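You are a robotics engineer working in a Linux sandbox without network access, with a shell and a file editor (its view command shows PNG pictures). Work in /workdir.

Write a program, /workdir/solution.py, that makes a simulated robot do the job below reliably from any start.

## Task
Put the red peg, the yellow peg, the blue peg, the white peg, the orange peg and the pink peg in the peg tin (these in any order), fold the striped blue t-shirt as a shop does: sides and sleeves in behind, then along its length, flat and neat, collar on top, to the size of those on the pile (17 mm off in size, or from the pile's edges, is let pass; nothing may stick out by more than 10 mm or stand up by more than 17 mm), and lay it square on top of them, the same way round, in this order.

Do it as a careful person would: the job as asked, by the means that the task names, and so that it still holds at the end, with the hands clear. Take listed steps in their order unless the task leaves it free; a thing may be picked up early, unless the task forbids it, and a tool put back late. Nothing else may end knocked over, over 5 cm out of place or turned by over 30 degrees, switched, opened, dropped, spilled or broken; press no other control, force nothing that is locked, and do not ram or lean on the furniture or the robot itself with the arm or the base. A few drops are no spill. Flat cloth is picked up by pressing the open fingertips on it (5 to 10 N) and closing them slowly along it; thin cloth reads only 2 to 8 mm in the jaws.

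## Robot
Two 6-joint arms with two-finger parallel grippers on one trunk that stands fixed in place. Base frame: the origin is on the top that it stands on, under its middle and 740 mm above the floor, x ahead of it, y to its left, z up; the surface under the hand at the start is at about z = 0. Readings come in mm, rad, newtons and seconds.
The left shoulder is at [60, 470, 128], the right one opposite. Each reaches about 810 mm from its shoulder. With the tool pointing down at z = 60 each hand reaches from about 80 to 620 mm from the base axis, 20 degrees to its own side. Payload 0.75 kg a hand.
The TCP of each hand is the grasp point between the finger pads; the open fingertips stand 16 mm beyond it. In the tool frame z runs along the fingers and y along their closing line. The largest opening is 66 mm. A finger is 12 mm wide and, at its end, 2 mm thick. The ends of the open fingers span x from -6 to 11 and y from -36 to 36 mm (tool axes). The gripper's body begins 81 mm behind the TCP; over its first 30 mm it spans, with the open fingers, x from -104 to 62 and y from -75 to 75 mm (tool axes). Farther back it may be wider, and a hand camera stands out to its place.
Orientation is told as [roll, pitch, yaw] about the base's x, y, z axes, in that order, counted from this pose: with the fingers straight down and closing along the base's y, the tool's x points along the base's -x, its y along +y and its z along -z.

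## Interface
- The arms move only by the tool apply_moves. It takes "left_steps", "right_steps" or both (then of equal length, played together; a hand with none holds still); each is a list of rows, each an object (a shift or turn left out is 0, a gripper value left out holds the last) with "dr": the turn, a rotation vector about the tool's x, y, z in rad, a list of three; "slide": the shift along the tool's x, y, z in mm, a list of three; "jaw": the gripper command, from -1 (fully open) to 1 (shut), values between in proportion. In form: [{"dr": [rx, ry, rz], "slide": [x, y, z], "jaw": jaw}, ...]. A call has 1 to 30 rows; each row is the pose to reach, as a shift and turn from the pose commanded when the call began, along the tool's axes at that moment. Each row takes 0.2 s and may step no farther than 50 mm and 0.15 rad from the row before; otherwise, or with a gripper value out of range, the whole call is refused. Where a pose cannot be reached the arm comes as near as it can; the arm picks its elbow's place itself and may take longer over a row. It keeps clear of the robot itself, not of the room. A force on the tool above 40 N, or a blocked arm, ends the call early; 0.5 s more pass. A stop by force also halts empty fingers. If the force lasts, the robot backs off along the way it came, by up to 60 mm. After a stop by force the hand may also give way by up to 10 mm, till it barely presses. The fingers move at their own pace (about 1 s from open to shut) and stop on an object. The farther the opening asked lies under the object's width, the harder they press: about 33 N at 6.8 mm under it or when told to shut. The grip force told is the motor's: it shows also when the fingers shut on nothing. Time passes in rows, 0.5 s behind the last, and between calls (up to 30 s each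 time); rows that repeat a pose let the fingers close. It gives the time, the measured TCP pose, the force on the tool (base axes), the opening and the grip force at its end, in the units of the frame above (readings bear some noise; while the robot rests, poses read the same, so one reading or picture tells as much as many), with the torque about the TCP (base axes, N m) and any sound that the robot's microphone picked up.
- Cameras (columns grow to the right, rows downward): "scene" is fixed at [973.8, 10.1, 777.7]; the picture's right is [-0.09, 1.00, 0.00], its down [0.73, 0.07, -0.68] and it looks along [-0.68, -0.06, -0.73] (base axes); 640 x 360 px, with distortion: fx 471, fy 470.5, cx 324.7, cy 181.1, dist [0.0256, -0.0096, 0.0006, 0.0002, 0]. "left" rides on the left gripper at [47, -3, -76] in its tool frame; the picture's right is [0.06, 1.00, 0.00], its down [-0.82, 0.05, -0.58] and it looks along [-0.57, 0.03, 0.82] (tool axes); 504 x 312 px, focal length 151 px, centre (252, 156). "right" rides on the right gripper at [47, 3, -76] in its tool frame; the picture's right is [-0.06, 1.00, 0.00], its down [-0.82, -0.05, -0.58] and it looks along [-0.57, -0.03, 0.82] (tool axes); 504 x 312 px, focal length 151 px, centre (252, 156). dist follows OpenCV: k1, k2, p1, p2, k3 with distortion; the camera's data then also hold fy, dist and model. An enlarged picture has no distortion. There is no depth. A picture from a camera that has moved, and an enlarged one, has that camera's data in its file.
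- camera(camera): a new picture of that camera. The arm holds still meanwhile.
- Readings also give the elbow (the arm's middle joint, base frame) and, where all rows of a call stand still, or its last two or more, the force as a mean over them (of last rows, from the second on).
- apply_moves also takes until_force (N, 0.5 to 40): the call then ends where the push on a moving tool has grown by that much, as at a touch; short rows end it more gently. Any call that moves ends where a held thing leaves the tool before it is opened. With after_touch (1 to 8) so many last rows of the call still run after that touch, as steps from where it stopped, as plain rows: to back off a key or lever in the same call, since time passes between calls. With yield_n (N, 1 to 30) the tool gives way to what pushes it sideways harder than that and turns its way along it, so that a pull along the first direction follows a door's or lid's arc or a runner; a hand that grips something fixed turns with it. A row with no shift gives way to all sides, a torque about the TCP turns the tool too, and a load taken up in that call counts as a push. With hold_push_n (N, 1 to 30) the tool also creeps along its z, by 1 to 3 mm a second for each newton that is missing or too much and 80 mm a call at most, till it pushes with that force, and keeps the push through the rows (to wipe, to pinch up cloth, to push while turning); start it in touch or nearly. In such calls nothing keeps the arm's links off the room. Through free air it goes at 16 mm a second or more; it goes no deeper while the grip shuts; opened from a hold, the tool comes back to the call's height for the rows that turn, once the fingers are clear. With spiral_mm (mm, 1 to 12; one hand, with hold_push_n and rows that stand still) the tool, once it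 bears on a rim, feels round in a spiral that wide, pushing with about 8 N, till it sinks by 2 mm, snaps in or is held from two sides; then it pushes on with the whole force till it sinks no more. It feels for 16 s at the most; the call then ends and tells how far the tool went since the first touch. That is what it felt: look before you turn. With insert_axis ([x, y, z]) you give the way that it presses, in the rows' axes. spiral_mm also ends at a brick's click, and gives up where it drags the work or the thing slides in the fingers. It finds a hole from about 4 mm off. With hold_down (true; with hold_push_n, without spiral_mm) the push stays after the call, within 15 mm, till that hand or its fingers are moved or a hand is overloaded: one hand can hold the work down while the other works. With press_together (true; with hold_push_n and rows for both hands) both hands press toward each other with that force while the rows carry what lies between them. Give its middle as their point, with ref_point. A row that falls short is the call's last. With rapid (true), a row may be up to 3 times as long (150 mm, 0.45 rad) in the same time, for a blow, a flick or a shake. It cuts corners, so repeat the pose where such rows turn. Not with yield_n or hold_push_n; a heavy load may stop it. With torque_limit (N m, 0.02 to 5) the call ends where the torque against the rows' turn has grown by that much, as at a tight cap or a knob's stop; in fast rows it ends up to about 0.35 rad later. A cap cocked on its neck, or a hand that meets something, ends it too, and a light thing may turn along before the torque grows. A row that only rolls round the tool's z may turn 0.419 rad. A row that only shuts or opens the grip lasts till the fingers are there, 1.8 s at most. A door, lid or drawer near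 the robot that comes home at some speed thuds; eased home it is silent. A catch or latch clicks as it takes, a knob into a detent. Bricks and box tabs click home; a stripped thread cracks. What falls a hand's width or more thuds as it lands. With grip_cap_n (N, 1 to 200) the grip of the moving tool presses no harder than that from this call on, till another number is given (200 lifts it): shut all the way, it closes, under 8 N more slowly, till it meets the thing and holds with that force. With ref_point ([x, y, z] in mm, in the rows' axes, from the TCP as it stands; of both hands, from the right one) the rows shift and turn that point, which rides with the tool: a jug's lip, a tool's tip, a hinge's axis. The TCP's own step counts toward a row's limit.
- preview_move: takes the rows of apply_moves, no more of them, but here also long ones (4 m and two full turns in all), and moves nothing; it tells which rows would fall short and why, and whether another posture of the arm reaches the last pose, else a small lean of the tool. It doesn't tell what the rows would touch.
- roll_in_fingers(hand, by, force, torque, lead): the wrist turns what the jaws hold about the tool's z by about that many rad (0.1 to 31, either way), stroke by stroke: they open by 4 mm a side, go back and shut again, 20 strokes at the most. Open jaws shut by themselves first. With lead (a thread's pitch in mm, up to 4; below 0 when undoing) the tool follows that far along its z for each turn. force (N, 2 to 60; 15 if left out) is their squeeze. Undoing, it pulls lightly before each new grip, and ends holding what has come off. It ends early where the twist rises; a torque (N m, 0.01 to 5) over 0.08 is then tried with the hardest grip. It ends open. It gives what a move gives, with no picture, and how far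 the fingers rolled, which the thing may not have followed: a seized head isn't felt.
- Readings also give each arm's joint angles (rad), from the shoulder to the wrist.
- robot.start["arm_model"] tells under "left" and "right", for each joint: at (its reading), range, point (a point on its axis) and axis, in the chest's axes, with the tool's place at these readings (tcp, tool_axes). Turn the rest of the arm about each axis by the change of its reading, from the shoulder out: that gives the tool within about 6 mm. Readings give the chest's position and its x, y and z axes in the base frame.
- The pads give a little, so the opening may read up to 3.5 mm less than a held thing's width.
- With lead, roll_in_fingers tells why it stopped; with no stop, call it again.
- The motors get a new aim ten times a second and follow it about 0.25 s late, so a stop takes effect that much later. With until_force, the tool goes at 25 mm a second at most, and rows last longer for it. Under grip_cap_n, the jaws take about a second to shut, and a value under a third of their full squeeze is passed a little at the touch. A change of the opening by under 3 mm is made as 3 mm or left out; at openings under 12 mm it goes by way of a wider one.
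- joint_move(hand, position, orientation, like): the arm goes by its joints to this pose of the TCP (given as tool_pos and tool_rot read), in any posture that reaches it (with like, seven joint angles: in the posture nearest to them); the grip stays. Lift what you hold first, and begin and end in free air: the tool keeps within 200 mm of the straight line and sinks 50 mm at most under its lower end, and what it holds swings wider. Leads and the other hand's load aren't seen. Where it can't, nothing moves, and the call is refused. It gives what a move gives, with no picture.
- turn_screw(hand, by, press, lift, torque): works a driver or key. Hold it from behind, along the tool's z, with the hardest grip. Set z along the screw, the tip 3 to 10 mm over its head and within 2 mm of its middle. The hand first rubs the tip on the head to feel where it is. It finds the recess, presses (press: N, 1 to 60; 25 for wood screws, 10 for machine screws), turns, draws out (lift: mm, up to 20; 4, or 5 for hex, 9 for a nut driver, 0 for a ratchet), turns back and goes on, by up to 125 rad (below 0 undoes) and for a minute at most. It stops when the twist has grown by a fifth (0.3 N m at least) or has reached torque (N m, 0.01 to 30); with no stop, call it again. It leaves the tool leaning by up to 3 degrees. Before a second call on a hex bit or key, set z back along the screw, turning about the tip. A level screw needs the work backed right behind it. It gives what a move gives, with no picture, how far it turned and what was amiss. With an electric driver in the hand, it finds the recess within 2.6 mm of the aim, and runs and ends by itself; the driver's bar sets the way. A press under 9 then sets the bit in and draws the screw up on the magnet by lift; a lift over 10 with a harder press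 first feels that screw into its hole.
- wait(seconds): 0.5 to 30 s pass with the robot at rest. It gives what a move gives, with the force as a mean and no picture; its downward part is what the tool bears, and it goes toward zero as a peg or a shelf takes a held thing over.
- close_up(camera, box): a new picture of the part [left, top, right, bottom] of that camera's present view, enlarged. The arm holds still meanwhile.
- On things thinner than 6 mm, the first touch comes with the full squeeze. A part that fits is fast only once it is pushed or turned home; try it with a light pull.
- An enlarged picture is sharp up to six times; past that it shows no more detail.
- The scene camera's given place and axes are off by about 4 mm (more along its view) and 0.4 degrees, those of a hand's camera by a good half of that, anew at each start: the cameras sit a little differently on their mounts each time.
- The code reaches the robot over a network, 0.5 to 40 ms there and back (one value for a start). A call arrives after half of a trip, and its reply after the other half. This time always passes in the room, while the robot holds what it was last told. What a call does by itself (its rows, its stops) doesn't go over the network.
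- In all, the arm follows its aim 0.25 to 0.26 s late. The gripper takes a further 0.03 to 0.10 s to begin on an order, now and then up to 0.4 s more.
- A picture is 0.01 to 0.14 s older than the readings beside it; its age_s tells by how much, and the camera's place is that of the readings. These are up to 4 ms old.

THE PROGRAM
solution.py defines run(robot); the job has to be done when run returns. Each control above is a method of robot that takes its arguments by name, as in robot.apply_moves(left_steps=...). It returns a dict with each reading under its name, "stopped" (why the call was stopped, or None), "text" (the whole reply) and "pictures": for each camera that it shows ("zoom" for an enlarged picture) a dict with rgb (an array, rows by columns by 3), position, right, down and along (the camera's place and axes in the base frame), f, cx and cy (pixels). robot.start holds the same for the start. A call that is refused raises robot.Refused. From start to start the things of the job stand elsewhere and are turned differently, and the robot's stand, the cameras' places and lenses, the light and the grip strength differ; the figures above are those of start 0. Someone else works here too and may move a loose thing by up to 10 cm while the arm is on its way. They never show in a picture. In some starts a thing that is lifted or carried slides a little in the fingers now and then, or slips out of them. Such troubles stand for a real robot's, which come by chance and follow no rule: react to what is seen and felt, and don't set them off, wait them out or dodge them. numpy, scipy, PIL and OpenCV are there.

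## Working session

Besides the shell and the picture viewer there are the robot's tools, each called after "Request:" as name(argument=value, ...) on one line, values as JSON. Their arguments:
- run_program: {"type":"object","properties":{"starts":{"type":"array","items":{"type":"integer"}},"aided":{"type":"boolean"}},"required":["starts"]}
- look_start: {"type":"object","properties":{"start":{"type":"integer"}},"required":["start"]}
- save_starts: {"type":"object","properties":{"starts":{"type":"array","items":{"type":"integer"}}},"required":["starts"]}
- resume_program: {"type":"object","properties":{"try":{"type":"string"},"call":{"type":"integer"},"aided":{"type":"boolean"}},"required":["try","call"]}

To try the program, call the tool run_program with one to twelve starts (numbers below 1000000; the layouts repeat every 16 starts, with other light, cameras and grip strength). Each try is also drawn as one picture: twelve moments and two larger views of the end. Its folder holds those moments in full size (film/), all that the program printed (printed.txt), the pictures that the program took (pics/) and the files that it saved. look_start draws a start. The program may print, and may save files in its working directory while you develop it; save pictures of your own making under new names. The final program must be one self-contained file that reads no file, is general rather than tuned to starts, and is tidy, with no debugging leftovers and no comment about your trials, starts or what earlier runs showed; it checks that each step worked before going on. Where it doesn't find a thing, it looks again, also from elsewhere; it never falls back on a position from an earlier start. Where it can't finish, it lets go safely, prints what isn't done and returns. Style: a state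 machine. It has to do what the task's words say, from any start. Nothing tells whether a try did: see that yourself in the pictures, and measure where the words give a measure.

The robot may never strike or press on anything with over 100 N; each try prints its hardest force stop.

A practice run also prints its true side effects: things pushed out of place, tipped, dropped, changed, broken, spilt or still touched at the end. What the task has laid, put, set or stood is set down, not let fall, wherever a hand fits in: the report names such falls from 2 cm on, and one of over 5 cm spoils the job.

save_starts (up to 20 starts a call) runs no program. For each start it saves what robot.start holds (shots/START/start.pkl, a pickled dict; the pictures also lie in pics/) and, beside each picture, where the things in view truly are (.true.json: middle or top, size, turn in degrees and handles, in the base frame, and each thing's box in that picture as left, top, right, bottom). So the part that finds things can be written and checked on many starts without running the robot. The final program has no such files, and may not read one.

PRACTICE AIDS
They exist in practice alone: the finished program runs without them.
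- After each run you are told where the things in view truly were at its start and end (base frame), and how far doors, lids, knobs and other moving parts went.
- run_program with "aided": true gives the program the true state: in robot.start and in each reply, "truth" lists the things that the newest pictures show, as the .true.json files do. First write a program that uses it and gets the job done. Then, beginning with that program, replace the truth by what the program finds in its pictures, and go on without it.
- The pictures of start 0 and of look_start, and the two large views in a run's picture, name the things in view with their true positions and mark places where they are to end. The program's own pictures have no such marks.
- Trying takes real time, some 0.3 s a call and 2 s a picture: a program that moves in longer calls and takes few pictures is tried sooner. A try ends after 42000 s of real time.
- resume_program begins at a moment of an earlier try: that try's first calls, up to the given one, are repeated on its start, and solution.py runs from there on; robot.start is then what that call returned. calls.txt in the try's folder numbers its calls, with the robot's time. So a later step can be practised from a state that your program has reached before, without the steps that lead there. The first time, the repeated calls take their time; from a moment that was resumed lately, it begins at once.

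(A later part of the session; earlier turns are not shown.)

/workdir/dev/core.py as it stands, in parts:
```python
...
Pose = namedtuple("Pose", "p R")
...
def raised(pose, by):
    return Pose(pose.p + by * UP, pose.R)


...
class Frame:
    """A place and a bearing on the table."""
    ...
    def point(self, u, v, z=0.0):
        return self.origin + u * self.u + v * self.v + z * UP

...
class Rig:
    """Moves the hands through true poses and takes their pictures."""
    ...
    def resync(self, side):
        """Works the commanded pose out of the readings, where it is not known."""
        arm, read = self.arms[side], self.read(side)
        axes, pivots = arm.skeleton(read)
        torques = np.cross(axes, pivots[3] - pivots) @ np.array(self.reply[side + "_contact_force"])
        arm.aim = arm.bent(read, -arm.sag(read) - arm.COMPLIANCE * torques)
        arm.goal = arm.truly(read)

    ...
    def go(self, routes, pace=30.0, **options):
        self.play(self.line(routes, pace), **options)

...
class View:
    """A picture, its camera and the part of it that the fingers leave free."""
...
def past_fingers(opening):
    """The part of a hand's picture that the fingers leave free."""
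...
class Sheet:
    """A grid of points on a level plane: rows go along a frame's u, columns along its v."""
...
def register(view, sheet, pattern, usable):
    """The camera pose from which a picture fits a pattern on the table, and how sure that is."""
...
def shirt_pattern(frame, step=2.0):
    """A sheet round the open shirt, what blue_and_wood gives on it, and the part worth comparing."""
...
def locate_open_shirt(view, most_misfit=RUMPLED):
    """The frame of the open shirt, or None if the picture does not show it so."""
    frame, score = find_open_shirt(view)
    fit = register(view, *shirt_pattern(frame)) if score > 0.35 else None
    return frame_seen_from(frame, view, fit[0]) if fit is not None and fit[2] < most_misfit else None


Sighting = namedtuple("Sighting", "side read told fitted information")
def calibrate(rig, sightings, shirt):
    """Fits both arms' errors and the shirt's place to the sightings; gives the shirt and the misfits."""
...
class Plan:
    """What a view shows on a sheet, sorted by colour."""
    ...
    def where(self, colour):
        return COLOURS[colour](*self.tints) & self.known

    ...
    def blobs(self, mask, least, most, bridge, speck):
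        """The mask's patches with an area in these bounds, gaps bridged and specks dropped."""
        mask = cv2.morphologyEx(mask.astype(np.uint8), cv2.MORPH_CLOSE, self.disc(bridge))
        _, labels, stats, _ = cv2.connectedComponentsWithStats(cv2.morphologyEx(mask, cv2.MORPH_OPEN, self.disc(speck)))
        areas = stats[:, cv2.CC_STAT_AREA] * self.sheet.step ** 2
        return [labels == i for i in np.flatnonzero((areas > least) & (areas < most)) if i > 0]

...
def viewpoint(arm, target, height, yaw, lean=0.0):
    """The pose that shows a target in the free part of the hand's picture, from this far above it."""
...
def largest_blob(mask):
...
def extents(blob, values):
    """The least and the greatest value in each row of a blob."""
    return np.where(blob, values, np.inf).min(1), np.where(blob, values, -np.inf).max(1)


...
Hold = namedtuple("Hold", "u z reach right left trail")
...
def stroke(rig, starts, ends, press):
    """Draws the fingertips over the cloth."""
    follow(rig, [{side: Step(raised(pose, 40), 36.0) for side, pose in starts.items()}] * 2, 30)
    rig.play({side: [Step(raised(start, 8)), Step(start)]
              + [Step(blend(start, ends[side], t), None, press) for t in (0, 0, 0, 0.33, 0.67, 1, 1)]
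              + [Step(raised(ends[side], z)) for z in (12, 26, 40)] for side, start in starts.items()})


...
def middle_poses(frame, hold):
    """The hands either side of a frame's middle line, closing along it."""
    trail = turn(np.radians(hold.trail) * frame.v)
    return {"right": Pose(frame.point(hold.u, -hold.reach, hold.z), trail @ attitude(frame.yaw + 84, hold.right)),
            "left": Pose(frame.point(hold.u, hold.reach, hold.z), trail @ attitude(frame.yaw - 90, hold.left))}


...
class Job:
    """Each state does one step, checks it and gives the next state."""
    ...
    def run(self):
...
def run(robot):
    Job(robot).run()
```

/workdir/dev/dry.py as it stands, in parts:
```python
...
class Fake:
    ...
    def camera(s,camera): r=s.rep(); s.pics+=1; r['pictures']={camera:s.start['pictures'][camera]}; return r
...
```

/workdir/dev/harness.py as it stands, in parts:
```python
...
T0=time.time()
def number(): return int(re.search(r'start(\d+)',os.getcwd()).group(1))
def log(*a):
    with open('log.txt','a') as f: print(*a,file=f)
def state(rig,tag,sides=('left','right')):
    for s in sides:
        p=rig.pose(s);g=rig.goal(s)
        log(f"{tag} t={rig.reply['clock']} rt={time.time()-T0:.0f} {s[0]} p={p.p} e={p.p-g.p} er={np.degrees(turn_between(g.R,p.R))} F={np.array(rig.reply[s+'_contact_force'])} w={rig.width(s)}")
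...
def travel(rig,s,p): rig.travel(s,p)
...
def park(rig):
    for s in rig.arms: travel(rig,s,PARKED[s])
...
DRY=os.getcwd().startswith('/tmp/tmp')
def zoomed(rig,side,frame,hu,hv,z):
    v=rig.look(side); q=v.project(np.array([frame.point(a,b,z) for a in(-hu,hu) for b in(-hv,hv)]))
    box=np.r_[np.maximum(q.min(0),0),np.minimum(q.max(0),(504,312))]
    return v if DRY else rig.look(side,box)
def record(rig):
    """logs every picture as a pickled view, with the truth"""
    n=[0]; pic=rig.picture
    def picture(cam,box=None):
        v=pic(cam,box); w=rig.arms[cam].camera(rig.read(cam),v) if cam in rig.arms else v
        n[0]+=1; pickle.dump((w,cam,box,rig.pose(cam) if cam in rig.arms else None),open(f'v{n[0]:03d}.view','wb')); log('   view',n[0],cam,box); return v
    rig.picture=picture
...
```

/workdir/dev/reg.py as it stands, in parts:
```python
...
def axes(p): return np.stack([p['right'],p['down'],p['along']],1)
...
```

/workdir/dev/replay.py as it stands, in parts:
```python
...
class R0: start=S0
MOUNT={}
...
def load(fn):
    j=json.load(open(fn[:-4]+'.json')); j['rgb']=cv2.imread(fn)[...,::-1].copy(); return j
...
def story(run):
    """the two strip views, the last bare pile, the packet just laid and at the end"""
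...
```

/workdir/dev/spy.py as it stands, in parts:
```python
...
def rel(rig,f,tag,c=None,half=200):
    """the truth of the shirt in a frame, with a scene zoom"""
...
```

```bash
cd /workdir/dev; grep -h "^check_packet\|^fold_onto_pile\|^fold_sides" ../runs/035_start2010/log.txt ../runs/035_start2015/log.txt; cat harness.py; cat build.py; cat dry.py; cat parts/10_head.py; cat ov.py; nproc
```

```text
fold_sides 156.4 rt=514
fold_onto_pile 217.1 rt=1963
check_packet 257.0 rt=4649
fold_sides 158.4 rt=522
fold_onto_pile 225.6 rt=2046
check_packet 266.9 rt=4827
import os,pickle,time,re,sys
sys.path.insert(0,'/workdir/dev')
from core import *
PAST_FINGERS=past_fingers(66)
np.set_printoptions(precision=1,suppress=True,linewidth=200)
T0=time.time()
def number(): return int(re.search(r'start(\d+)',os.getcwd()).group(1))
def log(*a):
    with open('log.txt','a') as f: print(*a,file=f)
def state(rig,tag,sides=('left','right')):
    for s in sides:
        p=rig.pose(s);g=rig.goal(s)
        log(f"{tag} t={rig.reply['clock']} rt={time.time()-T0:.0f} {s[0]} p={p.p} e={p.p-g.p} er={np.degrees(turn_between(g.R,p.R))} F={np.array(rig.reply[s+'_contact_force'])} w={rig.width(s)}")
def snap(rig,c=(340,100,60),half=380,tag=''):
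    v=View(rig.cam); uv=v.project(np.array(c,float)); d=(np.array(c)-v.position)@v.axes[:,2]
    w=min(half*v.focal[0]/d,320);h=w*9/16
    u=np.clip(uv[0],w,640-w); vv=np.clip(uv[1],h,360-h)
    r=rig.robot.close_up(camera='scene',box=[int(u-w),int(vv-h),int(u+w),int(vv+h)])
    truth(r,tag)
def truth(r,tag=''):
    for t in r.get('truth') or []:
        if 'striped' in t['name']: log('  T',tag,'top',t['top_z'],'open',t['lies_open'],'own',np.array(t['own_corners']).astype(int).tolist(),'neck',t['neck'],'c',t['centre'],'cor',np.array(t['corners'])[:,:2].astype(int).tolist(),{k:v for k,v in t.items() if k not in('name','box','centre','top_z','lies_open','own_corners','neck','corners')} or '')
def setup(robot):
    rig=Rig(robot); rig.cam=robot.start['pictures']['scene']; fn=f'/workdir/dev/cache/{number()%16}.pkl'
    if os.path.exists(fn):
        (o,y),vals=pickle.load(open(fn,'rb')); shirt=Frame(o,y)
        for a,v in zip(rig.arms.values(),vals): a.offsets,a.shift,a.mount=v
    else:
        park(rig); v=rig.picture('scene'); f,sc=find_open_shirt(v); f=frame_seen_from(f,v,register(v,*shirt_pattern(f))[0]); S=[]
        for s in rig.arms:
            S+=sight_shirt(rig,s,f); rig.jump(s,PARKED[s])
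        shirt,m=calibrate(rig,S,f); log('cal',len(S),np.array(m),shirt.origin,shirt.yaw)
        pickle.dump(((shirt.origin,shirt.yaw),[(a.offsets,a.shift,a.mount) for a in rig.arms.values()]),open(fn,'wb'))
    for a in rig.arms.values(): log('  ',np.degrees(a.offsets),a.shift,a.mount[:3])
    for s in rig.arms: rig.arms[s].goal=rig.pose(s)
    return rig,shirt
def keep(rig,name,extra=None):
    pickle.dump((rig.arms,rig.cam,extra),open(name+'.pkl','wb')); log('keep',name,'t',rig.reply['clock'])
def restore(robot,fn):
    rig=Rig(robot); rig.arms,rig.cam,extra=pickle.load(open(fn,'rb')); return rig,extra
def travel(rig,s,p): rig.travel(s,p)
def release(rig,sides,opening=66,dz=80):
    rig.play({s:[Step(rig.goal(s),opening)] for s in sides})
    rig.go({s:[raised(rig.goal(s),dz)] for s in sides},pace=20)
def park(rig):
    for s in rig.arms: travel(rig,s,PARKED[s])
def views(rig,poses,name=None):
    rig.go({s:[p,p] for s,p in poses.items()},pace=45)
    out=[]
    for s in poses:
        told=rig.picture(s); out.append(rig.arms[s].camera(rig.read(s),told))
    if name: pickle.dump(out,open(name+'.views','wb'))
    return out
import traceback
def guarded(f):
    def run(robot):
        try: f(robot)
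        except Exception as e:
            log(traceback.format_exc()); print('EXC',repr(e)[:200])
    return run
def alltruth(rig,tag=''):
    r=rig.robot.camera(camera='scene')
    for t in r['truth']:
        if 'folded' in t['name']: log('  P',tag,t['name'],t['centre'],t['yaw'])
    truth(r,tag)
def things(rig,*cams):
    out={}
    for c in cams:
        for t in rig.robot.camera(camera=c)['truth']: out[t['name']]=t
    return out
def shot(rig,side,pose,name):
    travel(rig,side,pose); r=rig.robot.camera(camera=side); v=rig.arms[side].camera(rig.read(side),View(r['pictures'][side]))
    pickle.dump((v,r.get('truth')),open(name+'.shot','wb')); return v,{t['name']:t for t in r.get('truth') or []}

DRY=os.getcwd().startswith('/tmp/tmp')
def zoomed(rig,side,frame,hu,hv,z):
    v=rig.look(side); q=v.project(np.array([frame.point(a,b,z) for a in(-hu,hu) for b in(-hv,hv)]))
    box=np.r_[np.maximum(q.min(0),0),np.minimum(q.max(0),(504,312))]
    return v if DRY else rig.look(side,box)
def record(rig):
    """logs every picture as a pickled view, with the truth"""
    n=[0]; pic=rig.picture
    def picture(cam,box=None):
        v=pic(cam,box); w=rig.arms[cam].camera(rig.read(cam),v) if cam in rig.arms else v
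        n[0]+=1; pickle.dump((w,cam,box,rig.pose(cam) if cam in rig.arms else None),open(f'v{n[0]:03d}.view','wb')); log('   view',n[0],cam,box); return v
    rig.picture=picture
def F(f): return f and f'({f.origin[0]:.0f},{f.origin[1]:.0f},{f.yaw:.0f})'
import glob,sys
src=''.join(open(f).read() for f in sorted(glob.glob('/workdir/dev/parts/*.py')))
open('/workdir/dev/core.py','w').write(src)
if len(sys.argv)>1:
    extra=''.join('\n\n'+open('/workdir/dev/'+f).read() for f in sys.argv[1:] if f!='final')
    open('/workdir/solution.py','w').write(src+extra)
"""dry.py start [start...] : runs solution.py against a kinematic stand-in to catch crashes and reach trouble"""
import sys,os,pickle,runpy,tempfile,json,numpy as np,copy
from scipy.spatial.transform import Rotation as Ro
sys.path.insert(0,'/workdir/dev'); import core
FD=np.diag([-1.,1,-1]); SH={'left':np.array([60,470,128.]),'right':np.array([60,-470,128.])}
class Fake:
    class Refused(Exception): pass
    def __init__(s,n):
        s.start=pickle.load(open(f'/workdir/shots/{n%16}/start.pkl','rb')); s.t=0; s.calls=0; s.pics=0
        s.P={h:(np.array(s.start[h+'_tool_pos'],float),Ro.from_euler('xyz',s.start[h+'_tool_rot']).as_matrix()@FD) for h in SH}; s.w={h:66. for h in SH}
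        import glob
        tj=json.load(open(glob.glob(f'/workdir/shots/{n%16}/pics/*scene.true.json')[0])); s.truth=tj if isinstance(tj,list) else next(v for v in tj.values() if isinstance(v,list))
        s.start['truth']=s.truth
    def rep(s):
        s.calls+=1; r={'stopped':None,'text':'','clock':round(s.t,1),'pictures':{},'truth':s.truth}
        for h,(p,R) in s.P.items():
            A=core.Arm(h); q=core.Pose(p+16*R[:,2],R); p,R=A.bent(q,A.sag(q)); p=p-16*R[:,2]
            r[h+'_tool_pos']=p.tolist(); r[h+'_tool_rot']=Ro.from_matrix(R@FD).as_euler('xyz').tolist(); r[h+'_contact_force']=[0,0,0]; r[h+'_gripper_width']=max(s.w[h],4.5); r[h+'_gripper_force']=0
        return r
    def chk(s,h,p,R):
        w=p-200*R[:,2]; d=np.linalg.norm(w-SH[h])
        if d>600: print('  REACH',s.calls,h,p.round(),round(d))
        b,r=core.Arm(h).wrist(core.Pose(p+16*R[:,2],R))
        if b>2.17 or r>3.0: print('  WRIST',s.calls,h,p.round(),round(b,2),round(r,2))
        low=min((p+R@[x,y,-81])[2] for x in(-104,62) for y in(-75,75))
        if low<0: print('  BODY LOW',s.calls,h,p.round(),round(low))
    def apply_moves(s,left_steps=None,right_steps=None,**k):
        n=0
        for h,st in(('left',left_steps),('right',right_steps)):
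            if not st: continue
            assert 1<=len(st)<=30; n=len(st); p0,R0=s.P[h]; lp,lR=p0,R0
            for r in st:
                p=p0+R0@np.array(r.get('slide',[0,0,0])); R=R0@Ro.from_rotvec(r.get('dr',[0,0,0])).as_matrix()
                assert np.linalg.norm(p-lp)<=50 and Ro.from_matrix(R@lR.T).magnitude()<=.15
                s.chk(h,p,R); lp,lR=p,R
                if 'jaw' in r: s.w[h]=33*(1-r['jaw'])
            s.P[h]=(lp,lR)
        s.t+=.2*n+.5; return s.rep()
    def joint_move(s,hand,position,orientation,like=None):
        s.P[hand]=(np.array(position),Ro.from_euler('xyz',orientation).as_matrix()@FD); s.chk(hand,*s.P[hand]); s.t+=2; return s.rep()
    def wait(s,seconds): s.t+=seconds; return s.rep()
    def camera(s,camera): r=s.rep(); s.pics+=1; r['pictures']={camera:s.start['pictures'][camera]}; return r
    def close_up(s,camera,box): r=s.rep(); s.pics+=1; r['pictures']={'zoom':s.start['pictures'][camera]}; return r
for n in map(int,sys.argv[1:]):
    d=tempfile.mkdtemp(suffix=f'_start{n}'); os.chdir(d); f=Fake(n)
    runpy.run_path('/workdir/solution.py')['run'](f); print(n,'ok',f.calls,'calls',round(f.t),'s',f.pics,'pics',d)
"""Puts six pegs in their tin, folds a t-shirt and lays it on the pile."""
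from collections import Counter, namedtuple

import cv2
import numpy as np
from scipy.optimize import least_squares
from scipy.spatial.transform import Rotation

# Lengths are in mm, in the base frame. A hand's pose is that of its fingertips.

UP = np.array([0.0, 0.0, 1.0])
FINGERS_DOWN = np.diag([-1.0, 1.0, -1.0])
SHOULDERS = {"left": np.array([60.0, 470.0, 128.0]), "right": np.array([60.0, -470.0, 128.0])}
UPPER_ARM, FOREARM, HAND, TIP = 305.9, 300.1, 216.0, 16.0
MOST_STRETCH = 584.0
MOST_BEND, MOST_ROLL = 2.1, 2.85       # of the wrist, in rad
FULL_OPENING = 66.0

Pose = namedtuple("Pose", "p R")
Step = namedtuple("Step", "pose opening press", defaults=(None, 0.0))


class Trouble(Exception):
    """A step of the job did not work."""


def turn(vector):
    return Rotation.from_rotvec(vector).as_matrix()


def turn_between(a, b):
    return Rotation.from_matrix(b @ a.T).as_rotvec()


def heading(degrees):
    return np.array([np.cos(np.radians(degrees)), np.sin(np.radians(degrees)), 0.0])


def bearing(vector):
    return float(np.degrees(np.arctan2(vector[1], vector[0])))


def wrap(degrees, period=360.0):
    return (degrees + period / 2) % period - period / 2


def at(point, z):
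    return np.array([point[0], point[1], z], float)


def attitude(yaw, lean=0.0, toward=None):
    """Fingers down, turned by yaw, then leaning their tips toward a bearing (default: yaw)."""
    axis = np.cross(heading(yaw if toward is None else toward), UP)
    return turn(np.radians(lean) * axis) @ turn(np.radians(yaw) * UP) @ FINGERS_DOWN


def raised(pose, by):
    return Pose(pose.p + by * UP, pose.R)


def at_height(pose, z):
    return Pose(at(pose.p, z), pose.R)


def blend(a, b, t):
    return Pose(a.p + t * (b.p - a.p), turn(t * turn_between(a.R, b.R)) @ a.R)


class Frame:
    """A place and a bearing on the table."""

    def __init__(self, origin, yaw):
        self.origin, self.yaw = at(origin, 0.0), float(yaw)
        self.u, self.v = heading(yaw), heading(yaw + 90)

    def point(self, u, v, z=0.0):
        return self.origin + u * self.u + v * self.v + z * UP

    def local(self, points):
        d = np.asarray(points, float)[..., :2] - self.origin[:2]
        return np.stack([d @ self.u[:2], d @ self.v[:2]], -1)

    def moved(self, u=0.0, v=0.0, yaw=0.0):
        return Frame(self.point(u, v), self.yaw + yaw)

    def turned_at(self, u, yaw):
        return self.moved(u, yaw=yaw).moved(-u)
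"""ov.py name z half k run... : top-down pictures from saved hand views"""
import sys,pickle,cv2,numpy as np
from core import *
def ortho(v,frame,hu,hv,z,k):
    sh=Sheet(frame,(-hu,hu),(-hv,hv),1/k,z); im=v.sample(v.rgb,sh.points)[0][...,::-1].copy(); return im,sh
def box(im,sh,f,a=114.5,b=94.5,c=(0,255,0)):
    P=[f.point(u,v) for u,v in((-a,-b),(-a,b),(a,b),(a,-b))]; q=((sh.frame.local(P)-sh.corner)/sh.step)[:,::-1]
    cv2.polylines(im,[np.round(q*16).astype(np.int32)],True,c,1,cv2.LINE_AA,4)
2
```

```bash
cd /workdir/dev; cat parts/30_view.py; cat parts/55_pile.py; grep -n "def viewpoint" -A22 parts/*.py; cat tops.py
```

```text
# ---------------------------------------------------------------- pictures

class View:
    """A picture, its camera and the part of it that the fingers leave free."""

    def __init__(self, picture, free=None):
        self.picture, self.free = picture, free
        self.rgb = np.ascontiguousarray(picture["rgb"])
        self.position = np.array(picture["position"], float)
        self.axes = np.stack([picture["right"], picture["down"], picture["along"]], 1).astype(float)
        self.focal = np.array([picture["f"], picture.get("fy", picture["f"])], float)
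        self.centre = np.array([picture["cx"], picture["cy"]], float) - 0.5
        self.dist = picture.get("dist")

    def placed(self, position, axes):
        view = View(self.picture, self.free)
        view.position, view.axes = position, axes
        return view

    def project(self, points):
        local = (np.asarray(points, float) - self.position) @ self.axes
        depth = np.maximum(local[..., 2], 1e-3)
        x, y = np.clip(local[..., 0] / depth, -3, 3), np.clip(local[..., 1] / depth, -3, 3)
        if self.dist is not None:
            k1, k2, p1, p2, k3 = self.dist[:5]
            r2 = np.minimum(x * x + y * y, 2.0)
            gain = 1 + r2 * (k1 + r2 * (k2 + r2 * k3))
            x, y = (x * gain + 2 * p1 * x * y + p2 * (r2 + 2 * x * x),
                    y * gain + 2 * p2 * x * y + p1 * (r2 + 2 * y * y))
        pixels = np.stack([x, y], -1) * self.focal + self.centre
        return np.where(local[..., 2:] > 5, pixels, -99.0)

    def sample(self, image, points):
        """An image's values at these points in space, and where they are seen."""
        pixels = self.project(points).astype(np.float32)
        free = np.ones(image.shape[:2], np.float32) if self.free is None else self.free
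        warp = lambda source: cv2.remap(source, pixels[..., 0], pixels[..., 1], cv2.INTER_LINEAR)
        return warp(image), warp(free) > 0.99


def past_fingers(opening):
    """The part of a hand's picture that the fingers leave free."""
    free = np.ones((312, 504), np.float32)
    finger = np.array([[206, 116], [207, 145], [160, 312], [0, 312], [0, 147], [70, 140], [130, 139]])
    finger[:, 0] += (np.array([0.7, 0.7, 1.7, 0, 0, 0.7, 0.7]) * (FULL_OPENING - opening)).astype(int)
    cv2.fillPoly(free, [finger], 0.0)
    cv2.fillPoly(free, [np.c_[504 - finger[:, 0], finger[:, 1]]], 0.0)
    return cv2.erode(free, np.ones((7, 7), np.uint8))


def blue_and_wood(rgb):
    """How far each pixel is blue cloth, and how far wood; white is neither."""
    rgb = rgb.astype(np.float32)
    chroma = (rgb[..., 2] - rgb[..., 0]) / (rgb.sum(2) + 30)
    return np.dstack([np.clip((chroma - 0.02) / 0.14, 0, 1), np.clip((-chroma - 0.05) / 0.05, 0, 1)])


class Sheet:
    """A grid of points on a level plane: rows go along a frame's u, columns along its v."""

    def __init__(self, frame, u_range, v_range, step, z):
        self.frame, self.step, self.corner = frame, step, np.array([u_range[0], v_range[0]], float)
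        self.u, self.v = np.meshgrid(np.arange(*u_range, step), np.arange(*v_range, step), indexing="ij")
        self.points = frame.origin + self.u[..., None] * frame.u + self.v[..., None] * frame.v + z * UP

    def draw(self, outline):
        """The share of each cell that a polygon, given in the frame, covers."""
        fine = np.zeros((4 * self.u.shape[0], 4 * self.u.shape[1]), np.uint8)
        cells = ((np.asarray(outline, float) - self.corner) / self.step * 4 + 1.5)[:, ::-1]
        cv2.fillPoly(fine, [np.round(cells * 16).astype(np.int32)], 255, shift=4)
        return cv2.resize(fine, self.u.shape[::-1], interpolation=cv2.INTER_AREA).astype(np.float32) / 255


def register(view, sheet, pattern, usable):
    """The camera pose from which a picture fits a pattern on the table, and how sure that is."""
    image, start = blue_and_wood(view.rgb), view
    for blur in (24, 24, 18, 18, 12, 12, 12, 6, 6, 6, 3, 3, 3, 2, 2, 2):
        seen, known = view.sample(image, sheet.points)
        rays = sheet.points - view.position
        distance = np.linalg.norm(rays, axis=2)
        steepness = -rays[..., 2] / distance
        known = (known & usable & (steepness > 0.3)).astype(np.float32)
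        smooth = lambda a: cv2.GaussianBlur(a, (0, 0), blur / sheet.step)
        cover = smooth(known)[..., None] + 1e-6
        a, b = smooth(seen * known[..., None]) / cover, smooth(pattern * known[..., None]) / cover
        du, dv = np.gradient((a + b) / (2 * sheet.step), axis=(0, 1))
        used = (known > 0) & (cover[..., 0] > 0.7) & ((du ** 2 + dv ** 2).sum(2) > 1e-6)
        if used.sum() < 300:
            return None
        ray = rays[used]
        slope = du[used][..., None] * sheet.frame.u + dv[used][..., None] * sheet.frame.v
        slope[..., 2] = -np.einsum("nck,nk->nc", slope, ray) / ray[:, 2:]
        jacobian = np.concatenate([slope, np.cross(ray[:, None], slope)], 2).reshape(-1, 6)
        misfit = (a - b)[used]
        weight = (steepness[used] * 250 / np.maximum(distance[used], 200))[:, None] ** 2
        weight = (weight / (1 + (misfit / 0.25) ** 2)).ravel()
        information = jacobian.T @ (jacobian * weight[:, None])
        prior = np.diag([15.0 ** -2] * 3 + [0.08 ** -2] * 3) * 0.04 * (blur / sheet.step) ** 2
        moved = np.r_[view.position - start.position, turn_between(start.axes, view.axes)]
        change = np.linalg.solve(information + prior, jacobian.T @ (misfit.ravel() * weight) - prior @ moved)
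        view = view.placed(view.position + change[:3], turn(change[3:]) @ view.axes)
    return view, information, float(np.sqrt(np.mean(misfit ** 2)))


# ---------------------------------------------------------------- sliding the pile

# Only the left hand reaches the pile and it takes two to lay the shirt on it, so the pile is pushed
# nearer and then back. Ahead of the two fingertips it runs like a cart. Points are complex numbers here.
Stroke = namedtuple("Stroke", "way length curvature")
TIGHTEST_CURVE, GYRATION, RUN_UP, PUSH_HEIGHT = 1 / 280, 100.0, 33.0, 10.5
MOST_LEAN, SAFE_LEAN = 48.0, 32.0
SLACK = (12.0, 12.0, 5.0)       # how near to a goal is near enough: in x, in y and in degrees
BASE, BASE_CLEARANCE = complex(*SHOULDERS["left"][:2]), 133.0
PILE_CORNERS = np.array([complex(u * PILE_LENGTH, v * PILE_WIDTH) / 2 for u in (-1, 1) for v in (-1, 1)])


def flat(point):
    return complex(point[0], point[1])


def course(centre, facing, stroke, count):
    """The pile's centres and facings along a stroke; the fingertips' places and headings, with a run-up."""
    run = np.linspace(0, stroke.length, count)
    bend, way = run * stroke.curvature, np.exp(1j * np.radians(stroke.way))
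    centres = centre + facing * way * run * np.sinc(bend / (2 * np.pi)) * np.exp(0.5j * bend)
    facings = facing * np.exp(1j * bend)
    behind = (PILE_WIDTH if stroke.way % 180 else PILE_LENGTH) / 2 - 1.0
    tips = centres - facings * way * (behind + 1j * GYRATION ** 2 * stroke.curvature)
    return centres, facings, np.r_[tips[0] - RUN_UP * facing * way, tips], np.r_[facing, facings] * way


def overreach(tips, aheads, lean):
    """By how much the pushing arm is stretched too far, and by how much wrist and hand are too near its base."""
    sine, cosine = np.sin(np.radians(lean)), np.cos(np.radians(lean))
    wrist, hand = (np.abs(tips - back * sine * aheads - BASE) for back in (HAND, 100.0))
    stretch = np.hypot(wrist, PUSH_HEIGHT + HAND * cosine - SHOULDERS["left"][2])
    return stretch - MOST_STRETCH, np.r_[180 - wrist, 176 + lean / 2 - hand]


def gaps_to_base(centres, facings):
    """How far the pile's outline is from the axis of the arm's base."""
    base = (BASE - centres) / facings
    return np.hypot(np.maximum(np.abs(base.real) - PILE_LENGTH / 2, 0), np.maximum(np.abs(base.imag) - PILE_WIDTH / 2, 0))


def plan_strokes(pile, goal, kerb, loaded):
    """The strokes that bring the pile near enough to a goal, keeping it left of y = kerb."""
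    def faults(x, ways):
        centre, facing, found = flat(pile.origin), flat(pile.u), []
        for way, length, curve in zip(ways, x[::2], x[1::2]):
            centres, facings, tips, aheads = course(centre, facing, Stroke(way, length, curve * TIGHTEST_CURVE), 7)
            far, near = overreach(tips, aheads, 0.0 if way == 180 and not loaded else SAFE_LEAN)
            corners = (centres[1:, None] + facings[1:, None] * PILE_CORNERS).ravel()
            excess = np.r_[far + 4, near + 4, BASE_CLEARANCE - gaps_to_base(centres[1:], facings[1:]), kerb - corners.imag]
            found += [np.maximum(excess, 0) / 4, [0.7 * curve, length / 400]]
            centre, facing = centres[-1], facings[-1]
        miss = centre - flat(goal.origin)
        return np.concatenate(found + [np.array([miss.real, miss.imag, np.angle(facing / flat(goal.u), True)]) / SLACK])

    side = 90 if goal.origin[1] > pile.origin[1] else -90
    plans = [(np.sum(faults([], ()) ** 2), [])]
    for along in (0, 180):
        for ways in ((side,), (along,), (side, side), (side, along), (along, side), (side, along, side),
                     (along, side, along), (along, side, side), (side, side, along)):
            fit = least_squares(faults, [100.0, 0.0] * len(ways), x_scale=[100.0, 1.0] * len(ways), args=(ways,),
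                                bounds=([10.0, -1.0] * len(ways), [450.0, 1.0] * len(ways)), max_nfev=30)
            plans.append((2 * fit.cost + 1.5 * len(ways), [Stroke(way, length, curve * TIGHTEST_CURVE)
                                                           for way, length, curve in zip(ways, fit.x[::2], fit.x[1::2])]))
    return min(plans, key=lambda plan: plan[0])[1]


def push_pile(rig, pile, stroke):
    """Pushes the lowest shirt of the pile through a stroke; gives where the pile should then be."""
    centres, facings, tips, aheads = course(flat(pile.origin), flat(pile.u), stroke, int(stroke.length / 16) + 2)
    lean = next((lean for lean in np.arange(MOST_LEAN, 0, -2.0) if overreach(tips, aheads, lean)[0].max() < 0), 0.0)
    if overreach(tips, aheads, lean)[1].max() > 0:
        lean = min(lean, SAFE_LEAN)
    for spin, lean in ((0.0, lean), (180.0, min(lean, SAFE_LEAN))):
        height = 7.0 + (PUSH_HEIGHT - 7.0) * lean / MOST_LEAN
        poses = [Pose(np.array([tip.real, tip.imag, height]), attitude(way + spin, lean, way))
                 for tip, way in zip(tips, np.angle(aheads, True))]
        if max(rig.arms["left"].wrist(pose)[1] for pose in poses) < MOST_ROLL:
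            break
    clear = Pose(poses[-1].p - 0.7 * RUN_UP * heading(np.angle(aheads[-1], True)) + 4 * UP, poses[-1].R)
    rig.travel("left", raised(poses[0], 130))
    rig.go({"left": [Step(raised(poses[0], 40), FULL_OPENING), raised(poses[0], 3), blend(*poses[:2], 0.5)]
            + poses[1:] + [poses[-1]] * 2 + [clear, raised(clear, 130)]}, pace=30)
    return Frame((centres[-1].real, centres[-1].imag), np.angle(facings[-1], True))
parts/50_survey.py:10:def viewpoint(arm, target, height, yaw, lean=0.0):
parts/50_survey.py-11-    """The pose that shows a target in the free part of the hand's picture, from this far above it."""
parts/50_survey.py-12-    R = attitude(yaw, lean)
parts/50_survey.py-13-    for _ in range(8):
parts/50_survey.py-14-        gaze = R @ [-0.16, 0.0, 1.0]
parts/50_survey.py-15-        pose = Pose(target + gaze * height / gaze[2] - R @ LENS, R)
parts/50_survey.py-16-        R = blend(pose, arm.within_reach(pose), 0.5).R
parts/50_survey.py-17-    return pose
parts/50_survey.py-18-
parts/50_survey.py-19-
parts/50_survey.py-20-def sight_shirt(rig, side, shirt):
parts/50_survey.py-21-    """Takes pictures of the open shirt from several poses of one hand and registers them."""
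parts/50_survey.py-22-    arm, pattern, sightings = rig.arms[side], shirt_pattern(shirt), []
parts/50_survey.py-23-    near = 40.0 if side == "left" else -80.0
parts/50_survey.py-24-    for u, v, z, spin, lean in ((-240, near, 200, 0, 0), (-290, near, 150, 75, 0), (-180, near, 130, 30, 25),
parts/50_survey.py-25-                                (-160, near, 170, -40, 0), (-250, near, 130, -90, 0), (-300, near, 110, -30, 20)):
parts/50_survey.py-26-        target = shirt.point(u, v)
parts/50_survey.py-27-        toward = bearing(target - arm.shoulder)
parts/50_survey.py-28-        for angle in np.arange(lean, 50.0, 3.0):
parts/50_survey.py-29-            R = attitude(toward + spin, angle, toward)
parts/50_survey.py-30-            gaze = R @ [-0.2, 0.0, 1.0]
parts/50_survey.py-31-            pose = Pose(target + gaze * z / gaze[2], R)
parts/50_survey.py-32-            if arm.stretch(pose) < MOST_STRETCH - 10:
"""tops.py name[,name] k run... : packets from above, with the pile's box and the 17 mm band"""
import sys,pickle,glob,cv2,numpy as np,os
from ov import *
names=sys.argv[1].split(','); k=float(sys.argv[2]); ims=[]
for pat in sys.argv[3:]:
    for r in sorted(glob.glob('/workdir/runs/'+pat)):
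        for n in names:
            if not os.path.exists(f'{r}/{n}.top'): continue
            v,f=pickle.load(open(f'{r}/{n}.top','rb')); im,sh=ortho(v,f,150,130,55,k); box(im,sh,f); box(im,sh,f,131.5,111.5,(0,0,255)); box(im,sh,f,97.5,77.5,(0,0,255))
            cv2.putText(im,r.split('start')[1]+' '+n,(3,14),0,.5,(0,0,0)); ims.append(im)
c=min(len(ims),max(1,int(1700/ims[0].shape[1])))
while len(ims)%c: ims.append(np.zeros_like(ims[0]))
cv2.imwrite('/workdir/dev/m.png',np.vstack([np.hstack(ims[i:i+c]) for i in range(0,len(ims),c)]))
```

```bash
cd /workdir/dev; cp -r parts parts_036; cat > rebuild.py <<'EOF'
"""rebuild.py run... : the arms' calibration and the pile's frame of an unaided run, for resuming it"""
import sys,glob,pickle,re
from replay import *
def arms_of(run):
    pics=sorted(glob.glob(run+'/pics/*.png'))[3:]; rig=Rig(R0)
    shirt=locate_open_shirt(View(load(pics[0]))); pat=shirt_pattern(shirt); S=[]
    for p in pics[1:]:
        s=p.split('_')[-1][:-4]
        if s not in MOUNT: break
        v=View(load(p),past_fingers(66)); R=v.axes@MOUNT[s][1].T; read=Pose(v.position-R@MOUNT[s][0],R)
        fit=register(v,*pat)
        if fit is not None and fit[2]<.3: S.append(Sighting(s,read,v,fit[0],fit[1]))
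    calibrate(rig,S,shirt); return [(a.offsets,a.shift,a.mount) for a in rig.arms.values()]
for pat in sys.argv[1:]:
    for r in sorted(glob.glob('/workdir/runs/'+pat)):
        n=r.split('start')[1]; _,strip,pile,_=story(r)
        pickle.dump((arms_of(r),(pile.origin,pile.yaw),(strip.frame.origin,strip.frame.yaw)),open(f'cache/re_{n}.pkl','wb'))
        kinds=[l.split() for l in open(r+'/calls.txt') if l[0].isdigit()]; best=None
        for i in range(len(kinds)-14):
            if all(k[3]=='apply_moves' for k in kinds[i:i+14]) and kinds[i+14][3]!='apply_moves': best=kinds[i+13][0]
        print(n,'smoothing ends at call',best,pile.origin.round(),round(pile.yaw,1))
EOF
set -f; python3 rebuild.py '037_start3016' '037_start3018' '036_start3015' '036_start3020' '036_start3023' '036_start3021' '034_start2015'
cat > collar.py <<'EOF'
"""collar.py run... : the collar's points and the shoulders' edges"""
import sys,glob,pickle,os,numpy as np
from core import *
from replay import story
def shape(view,pile):
    plan=Plan(view,Sheet(pile,(-170,170),(-150,150),1.0,52.0)); blue=plan.where("cloth")&~plan.where("cream")
    blob=largest_blob(sum(plan.blobs(blue,2000,np.inf,25.0,3.0),np.zeros(blue.shape))); u,v=plan.sheet.u[:,0],plan.sheet.v[0]
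    top=np.minimum(extents(blob.T,plan.sheet.u.T)[0],-60); top=cv2.GaussianBlur(top[None],(0,0),1.5)[0]
    peak=cv2.morphologyEx(top[None],cv2.MORPH_BLACKHAT,np.ones((1,35)))[0]
    pts=[v[np.argmax(peak*(np.abs(v-c)<34))] for c in (-52,52)]
    r,l=extents(blob,plan.sheet.v); m=(u>-88)&(u<-55)
    return pts[0],pts[1],np.median(r[m]),np.median(l[m])
if __name__=='__main__':
    rows=[]
    for pat in sys.argv[1:]:
        for r in sorted(glob.glob('/workdir/runs/'+pat)):
            if os.path.exists(f'{r}/p3.top'): v,f=pickle.load(open(f'{r}/p3.top','rb'))
            else:
                _,_,f,L=story(r)
                if not L: continue
                v=L[0][0]
            a,b,c,d=shape(v,f); rows.append([a,b,c,d,b-a,d-c,(a+b)/2,(c+d)/2]); print(r.split('/')[-1].ljust(14),' '.join(f'{x:6.0f}' for x in rows[-1]))
    print('mean          ',' '.join(f'{x:6.1f}' for x in np.mean(rows,0))); print('sd            ',' '.join(f'{x:6.1f}' for x in np.std(rows,0)))
EOF
python3 collar.py '033_*' '034_start200[4-9]' '034_start201[01345]' '035_*' '036_*' '037_*'
```

```text
3016 smoothing ends at call 168 [271. 242.   0.] 0.4
3018 smoothing ends at call 166 [274. 237.   0.] -0.1
3015 smoothing ends at call 168 [279. 236.   0.] 2.9
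3020 smoothing ends at call 185 [280. 244.   0.] 1.6
3023 smoothing ends at call 182 [286. 244.   0.] 1.4
3021 smoothing ends at call 173 [267. 240.   0.] 0.4
2015 smoothing ends at call 189 [291. 240.   0.] 1.6
033_start1008     -41     63    -86    101    104    186     11      8
033_start1009     -60     43    -96     87    103    184     -8     -5
033_start1010     -34     67    -91    101    101    192     16      5
033_start1012     -43     61    -90     95    104    185      9      2
033_start1016     -41     64    -96     91    105    187     12     -2
033_start1018     -44     60    -83    107    104    190      8     12
033_start1019     -59     45    -95     86    104    181     -7     -4
033_start1021     -48     58    -92     91    106    183      5     -0
033_start1022     -59     46   -113     78    105    192     -6    -17
033_start1023     -53     53    -93     84    106    177      0     -4
033_start12       -49     54    -84     85    103    169      2      0
033_start3        -46     58    -84     99    104    183      6      8
034_start2004     -37     66    -81     90    103    171     14      4
034_start2005     -57     49    -87     90    106    177     -4      2
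034_start2006     -44     61    -84     90    105    174      8      3
034_start2007     -49     56    -84     94    105    178      4      5
034_start2008     -57     47    -99     98    104    197     -5     -0
034_start2009     -40     63    -98     85    103    184     12     -7
034_start2010     -48     56    -97     84    104    181      4     -6
034_start2011     -53     51    -91     86    104    177     -1     -2
034_start2013     -58     48    -94     88    106    182     -5     -3
034_start2014     -47     54   -101     83    101    184      4     -9
034_start2015     -30     75    -88    101    105    189     22      6
035_start1016     -49     56    -92     84    105    176      4     -4
035_start1018     -55     49    -93     94    104    187     -3      0
035_start1019     -66     34    -97     78    100    175    -16    -10
035_start1022     -56     48    -96     88    104    184     -4     -4
035_start2004     -38     66    -99     98    104    197     14     -0
035_start2008     -42     55    -96     81     97    177      6     -8
035_start2009     -48     58    -88     90    106    178      5      1
035_start2010     -48     52    -89     86    100    175      2     -2
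035_start2012     -51     53    -92     91    104    184      1     -1
035_start2013     -53     51    -84     96    104    180     -1      6
035_start2014     -55     49    -89     81    104    170     -3     -4
035_start2015     -44     59    -84     98    103    182      8      7
036_start3008     -46     59    -95     94    105    189      6     -0
036_start3009     -58     42    -87     89    100    176     -8      1
036_start3010     -62     43    -98     88    105    186    -10     -5
036_start3011     -55     49    -91     88    104    179     -3     -2
036_start3012     -50     54    -88     91    104    179      2      2
036_start3013     -50     58    -87     92    108    179      4      2
036_start3014     -54     51    -94     84    105    178     -2     -5
036_start3015     -73     34   -105     90    107    195    -20     -8
036_start3020     -41     63    -82    105    104    187     11     12
036_start3021     -67     38    -99     79    105    178    -14    -10
036_start3022     -55     51    -92     86    106    178     -2     -3
036_start3023     -53     52    -86    108    105    194     -0     11
037_start3016     -60     35    -97     69     95    166    -12    -14
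037_start3017     -51     53    -94     92    104    186      1     -1
037_start3018     -32     72    -85    102    104    187     20      8
037_start3019     -63     42    -92     78    105    170    -10     -7
mean            -50.4   53.4  -91.7   90.1  103.8  181.8    1.5   -0.8
sd                8.9    9.0    6.3    7.9    2.3    7.1    8.9    6.2
```

```bash
cd /workdir/dev; cat > fix.py <<'EOF'
from harness import *
from collar import shape
import spy,core
def resumed(robot):
    job=Job(robot); rig=job.rig; vals,pile,strip=pickle.load(open(f'/workdir/dev/cache/re_{number()}.pkl','rb'))
    for a,v in zip(rig.arms.values(),vals): a.offsets,a.shift,a.mount=v
    for s in rig.arms: rig.resync(s)
    job.pile=Frame(*pile); job.loaded=True; rig.cam=robot.camera(camera='scene')['pictures']['scene']; record(rig); return job
def look(job,name,side=False):
    rig,pile=job.rig,job.pile; job.park('right')
    rig.travel('left',viewpoint(job.left,pile.point(0,0,60),370,pile.yaw-90)); v=zoomed(rig,'left',pile,150,130,60)
    pickle.dump((v,pile),open(name+'.top','wb')); spy.rel(rig,pile,name,pile.point(0,0,50),150)
    for t in rig.robot.camera(camera='scene').get('truth') or []:
        if 'folded' in t['name']: log('  P',name,t['name'],t['centre'],t['yaw'])
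    s=(-52,52,-90,90) if DRY else shape(v,pile); log('  S',name,s,f'rt={time.time()-T0:.0f}'); print(name,np.round(s)); return s
def shift(job,starts,moves,u=-70,press=3.,z=53):
    rig,pile=job.rig,job.pile
    pose=lambda side,v:middle_poses(pile,Hold(u,z,abs(v),39,35,0))[side]
    a={s:pose(s,starts[s]) for s in rig.arms}; b={s:pose(s,starts[s]+moves[s]) for s in rig.arms}
    for s in rig.arms: rig.travel(s,raised(a[s],100))
    stroke(rig,a,b,press); state(rig,'  stroked'); rig.go({s:[raised(b[s],110)] for s in rig.arms},pace=45)
EOF
cat > ../solution.py <<'EOF'
import sys; sys.path.insert(0,'/workdir/dev')
from fix import *
@guarded
def run(robot):
    job=resumed(robot); look(job,'a')
    shift(job,{'right':-60,'left':36},{'right':4,'left':22}); look(job,'b')
EOF
python3 dry.py 3016; cat /tmp/tmp*_start3016/log.txt | tail
```

```text
a [-52  52 -90  90]
b [-52  52 -90  90]
3016 ok 16 calls 17 s 7 pics /tmp/tmp5fydeoh7_start3016
   view 1 left None
  R a top 8.0 own [[293, -211, 2], [296, 122, 2], [-50, 210, 3], [-54, -294, 3]] neck [-140, -41, 2] cor [[293, -211], [296, 122], [-50, 210], [-54, -294]]
  S a (-52, 52, -90, 90) rt=0
  stroked t=12.0 rt=0 l p=[203.3 299.4  97.8] e=[ 3.2 -0.   4.8] er=[-0.2 -0.8  0.3] F=[0 0 0] w=36.0
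  stroked t=12.0 rt=0 r p=[199.1 187.7 104.1] e=[-1.8  2.3 11.1] er=[ 1.  -0.2  0. ] F=[0 0 0] w=36.0
   view 2 left None
  R b top 8.0 own [[293, -211, 2], [296, 122, 2], [-50, 210, 3], [-54, -294, 3]] neck [-140, -41, 2] cor [[293, -211], [296, 122], [-50, 210], [-54, -294]]
  S b (-52, 52, -90, 90) rt=0
```

Request:
resume_program(try="037_start3016", call=168, aided=true)

```text
start 3016: the program ran to its end; ended at 273 s after 18 calls; force stops 0; side effects: wl pile was pushed out of place; picture: runs/038_start3016/film.png
truly, at the start (base frame, mm): peg middle [578.0, -233.0, 8.0], turned -96.0 degrees; tin top [223.0, -184.0, 4.0], turned 65.0 degrees; peg middle [573.0, -118.0, 8.0], turned 10.0 degrees; peg middle [514.0, -232.0, 8.0], turned 73.0 degrees; peg middle [383.0, -81.0, 8.0], turned 101.0 degrees; peg middle [366.0, -192.0, 8.0], turned -80.0 degrees; peg middle [479.0, -96.0, 8.0], turned 62.0 degrees; striped blue t-shirt middle [334.0, 200.0, 2.0], its own corners (two of the hem, then the upper outer ends) [[565.0, 33.0, 2.0], [566.0, 366.0, 2.0], [219.0, 452.0, 3.0], [219.0, -52.0, 3.0]], the middle of its top edge [131.0, 200.0, 2.0], 100% lying open; peg tin middle [223.0, -184.0, 25.0], turned 65.0 degrees
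truly, at the end (base frame, mm): peg middle [214.0, -201.0, 29.0], turned 155.0 degrees; tin top [223.0, -184.0, 4.0], turned 65.0 degrees; peg middle [243.0, -171.0, 29.0], turned -24.0 degrees; peg middle [211.0, -178.0, 12.0], turned 66.0 degrees; peg middle [266.0, -202.0, 12.0], turned 66.0 degrees; peg middle [184.0, -169.0, 12.0], turned -113.0 degrees; peg middle [239.0, -190.0, 12.0], turned 65.0 degrees; striped blue t-shirt middle [277.0, 236.0, 55.0], its own corners (two of the hem, then the upper outer ends) [[185.0, 209.0, 49.0], [174.0, 253.0, 52.0], [233.0, 239.0, 54.0], [209.0, 270.0, 62.0]], the middle of its top edge [166.0, 231.0, 43.0], 26% lying open; folded cream t-shirt middle [272.0, 241.0, 31.0], turned 90.0 degrees; folded red t-shirt middle [274.0, 236.0, 10.0], turned 89.0 degrees; peg tin middle [223.0, -184.0, 25.0], turned 65.0 degrees
a [-60.  34. -98.  68.]
b [-59.  41. -99.  72.]
```

```bash
cd /workdir/dev; cat ../runs/038_start3016/log.txt; set -f; python3 tops.py a,b 1.9 '038_*'
```

```text
   view 1 left None
   view 2 left [168.1   0.  342.7 138.4]
  R a top 80.0 own [[-86, -34, 48], [-96, 10, 49], [-38, -4, 55], [-60, 27, 65]] neck [-103, -15, 52] cor [[109, -76], [88, 90], [-108, 57], [-85, -105]]
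  P a folded cream t-shirt [272.0, 240.0, 31.0] 90.0
  P a folded red t-shirt [274.0, 236.0, 10.0] 89.0
  S a (np.float64(-60.0), np.float64(34.0), np.float64(-98.5), np.float64(68.0)) rt=1954
  stroked t=267.8 rt=2060 l p=[200.4 298.9  94.1] e=[ 0.3 -0.5  1.1] er=[-0.4 -0.1  0.3] F=[-0.8 -0.9 -6. ] w=36.0
  stroked t=267.8 rt=2060 r p=[199.9 185.9  90.4] e=[-1.1  0.5 -2.6] er=[-0.3 -0.2 -0.1] F=[ 0.4  0.  -5.3] w=35.8
   view 3 left None
   view 4 left [168.1   0.  342.7 138.1]
  R b top 79.0 own [[-86, -32, 49], [-96, 12, 52], [-38, -3, 54], [-61, 29, 62]] neck [-105, -10, 43] cor [[107, -75], [88, 90], [-105, 65], [-84, -106]]
  P b folded cream t-shirt [272.0, 241.0, 31.0] 90.0
  P b folded red t-shirt [274.0, 236.0, 10.0] 89.0
  S b (np.float64(-59.0), np.float64(41.0), np.float64(-99.0), np.float64(72.0)) rt=2080
```

View /workdir/dev/m.png

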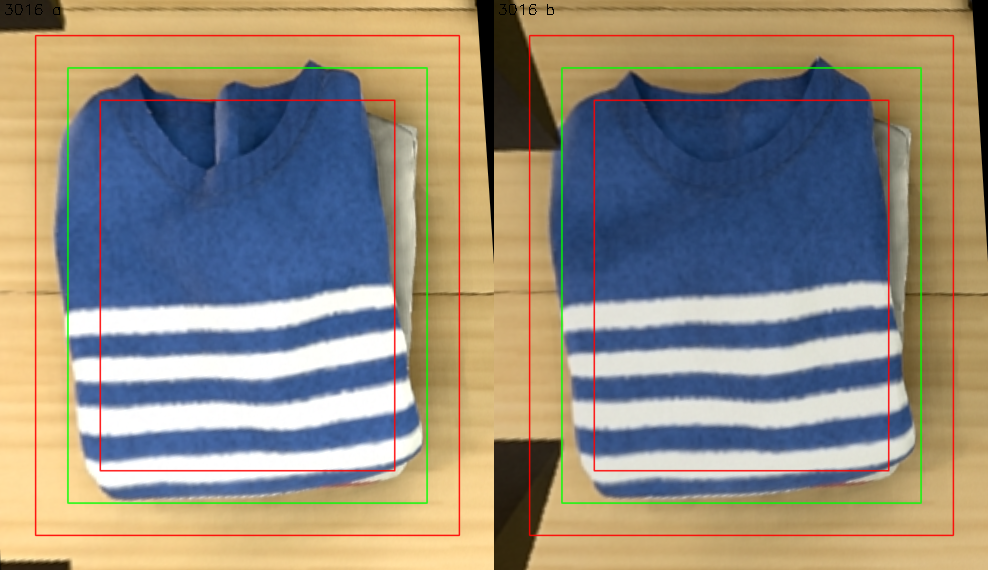

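```bash
cd /workdir/dev; cat > ../solution.py <<'EOF'
import sys; sys.path.insert(0,'/workdir/dev')
from fix import *
@guarded
def run(robot):
    job=resumed(robot)
    shift(job,{'right':-72,'left':25},{'right':22,'left':28}); look(job,'b')
    shift(job,{'right':-72,'left':25},{'right':22,'left':28},press=7.); look(job,'c')
    shift(job,{'right':-60,'left':35},{'right':15,'left':28},u=-35,press=5.,z=57); look(job,'d')
EOF
python3 dry.py 3016
```

```text
b [-52  52 -90  90]
c [-52  52 -90  90]
d [-52  52 -90  90]
3016 ok 31 calls 39 s 10 pics /tmp/tmpjvabzdfy_start3016
```

Request:
resume_program(try="037_start3016", call=168, aided=true)

```text
start 3016: the program ran to its end; ended at 296 s after 34 calls; force stops 0; side effects: wl pile was pushed out of place; picture: runs/039_start3016/film.png
truly, at the start (base frame, mm): peg middle [578.0, -233.0, 8.0], turned -96.0 degrees; tin top [223.0, -184.0, 4.0], turned 65.0 degrees; peg middle [573.0, -118.0, 8.0], turned 10.0 degrees; peg middle [514.0, -232.0, 8.0], turned 73.0 degrees; peg middle [383.0, -81.0, 8.0], turned 101.0 degrees; peg middle [366.0, -192.0, 8.0], turned -80.0 degrees; peg middle [479.0, -96.0, 8.0], turned 62.0 degrees; striped blue t-shirt middle [334.0, 200.0, 2.0], its own corners (two of the hem, then the upper outer ends) [[565.0, 33.0, 2.0], [566.0, 366.0, 2.0], [219.0, 452.0, 3.0], [219.0, -52.0, 3.0]], the middle of its top edge [131.0, 200.0, 2.0], 100% lying open; peg tin middle [223.0, -184.0, 25.0], turned 65.0 degrees
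truly, at the end (base frame, mm): peg middle [214.0, -201.0, 29.0], turned 155.0 degrees; tin top [223.0, -184.0, 4.0], turned 65.0 degrees; peg middle [243.0, -171.0, 29.0], turned -24.0 degrees; peg middle [211.0, -178.0, 12.0], turned 66.0 degrees; peg middle [266.0, -202.0, 12.0], turned 66.0 degrees; peg middle [184.0, -169.0, 12.0], turned -113.0 degrees; peg middle [239.0, -190.0, 12.0], turned 65.0 degrees; striped blue t-shirt middle [273.0, 275.0, 55.0], its own corners (two of the hem, then the upper outer ends) [[184.0, 251.0, 48.0], [173.0, 303.0, 46.0], [231.0, 277.0, 53.0], [207.0, 316.0, 59.0]], the middle of its top edge [162.0, 279.0, 43.0], 26% lying open; folded cream t-shirt middle [272.0, 241.0, 31.0], turned 90.0 degrees; folded red t-shirt middle [274.0, 236.0, 10.0], turned 89.0 degrees; peg tin middle [223.0, -184.0, 25.0], turned 65.0 degrees
b [-44.  58. -94.  86.]
c [-25.  79. -77. 106.]
d [-19.  85. -66. 118.]
```

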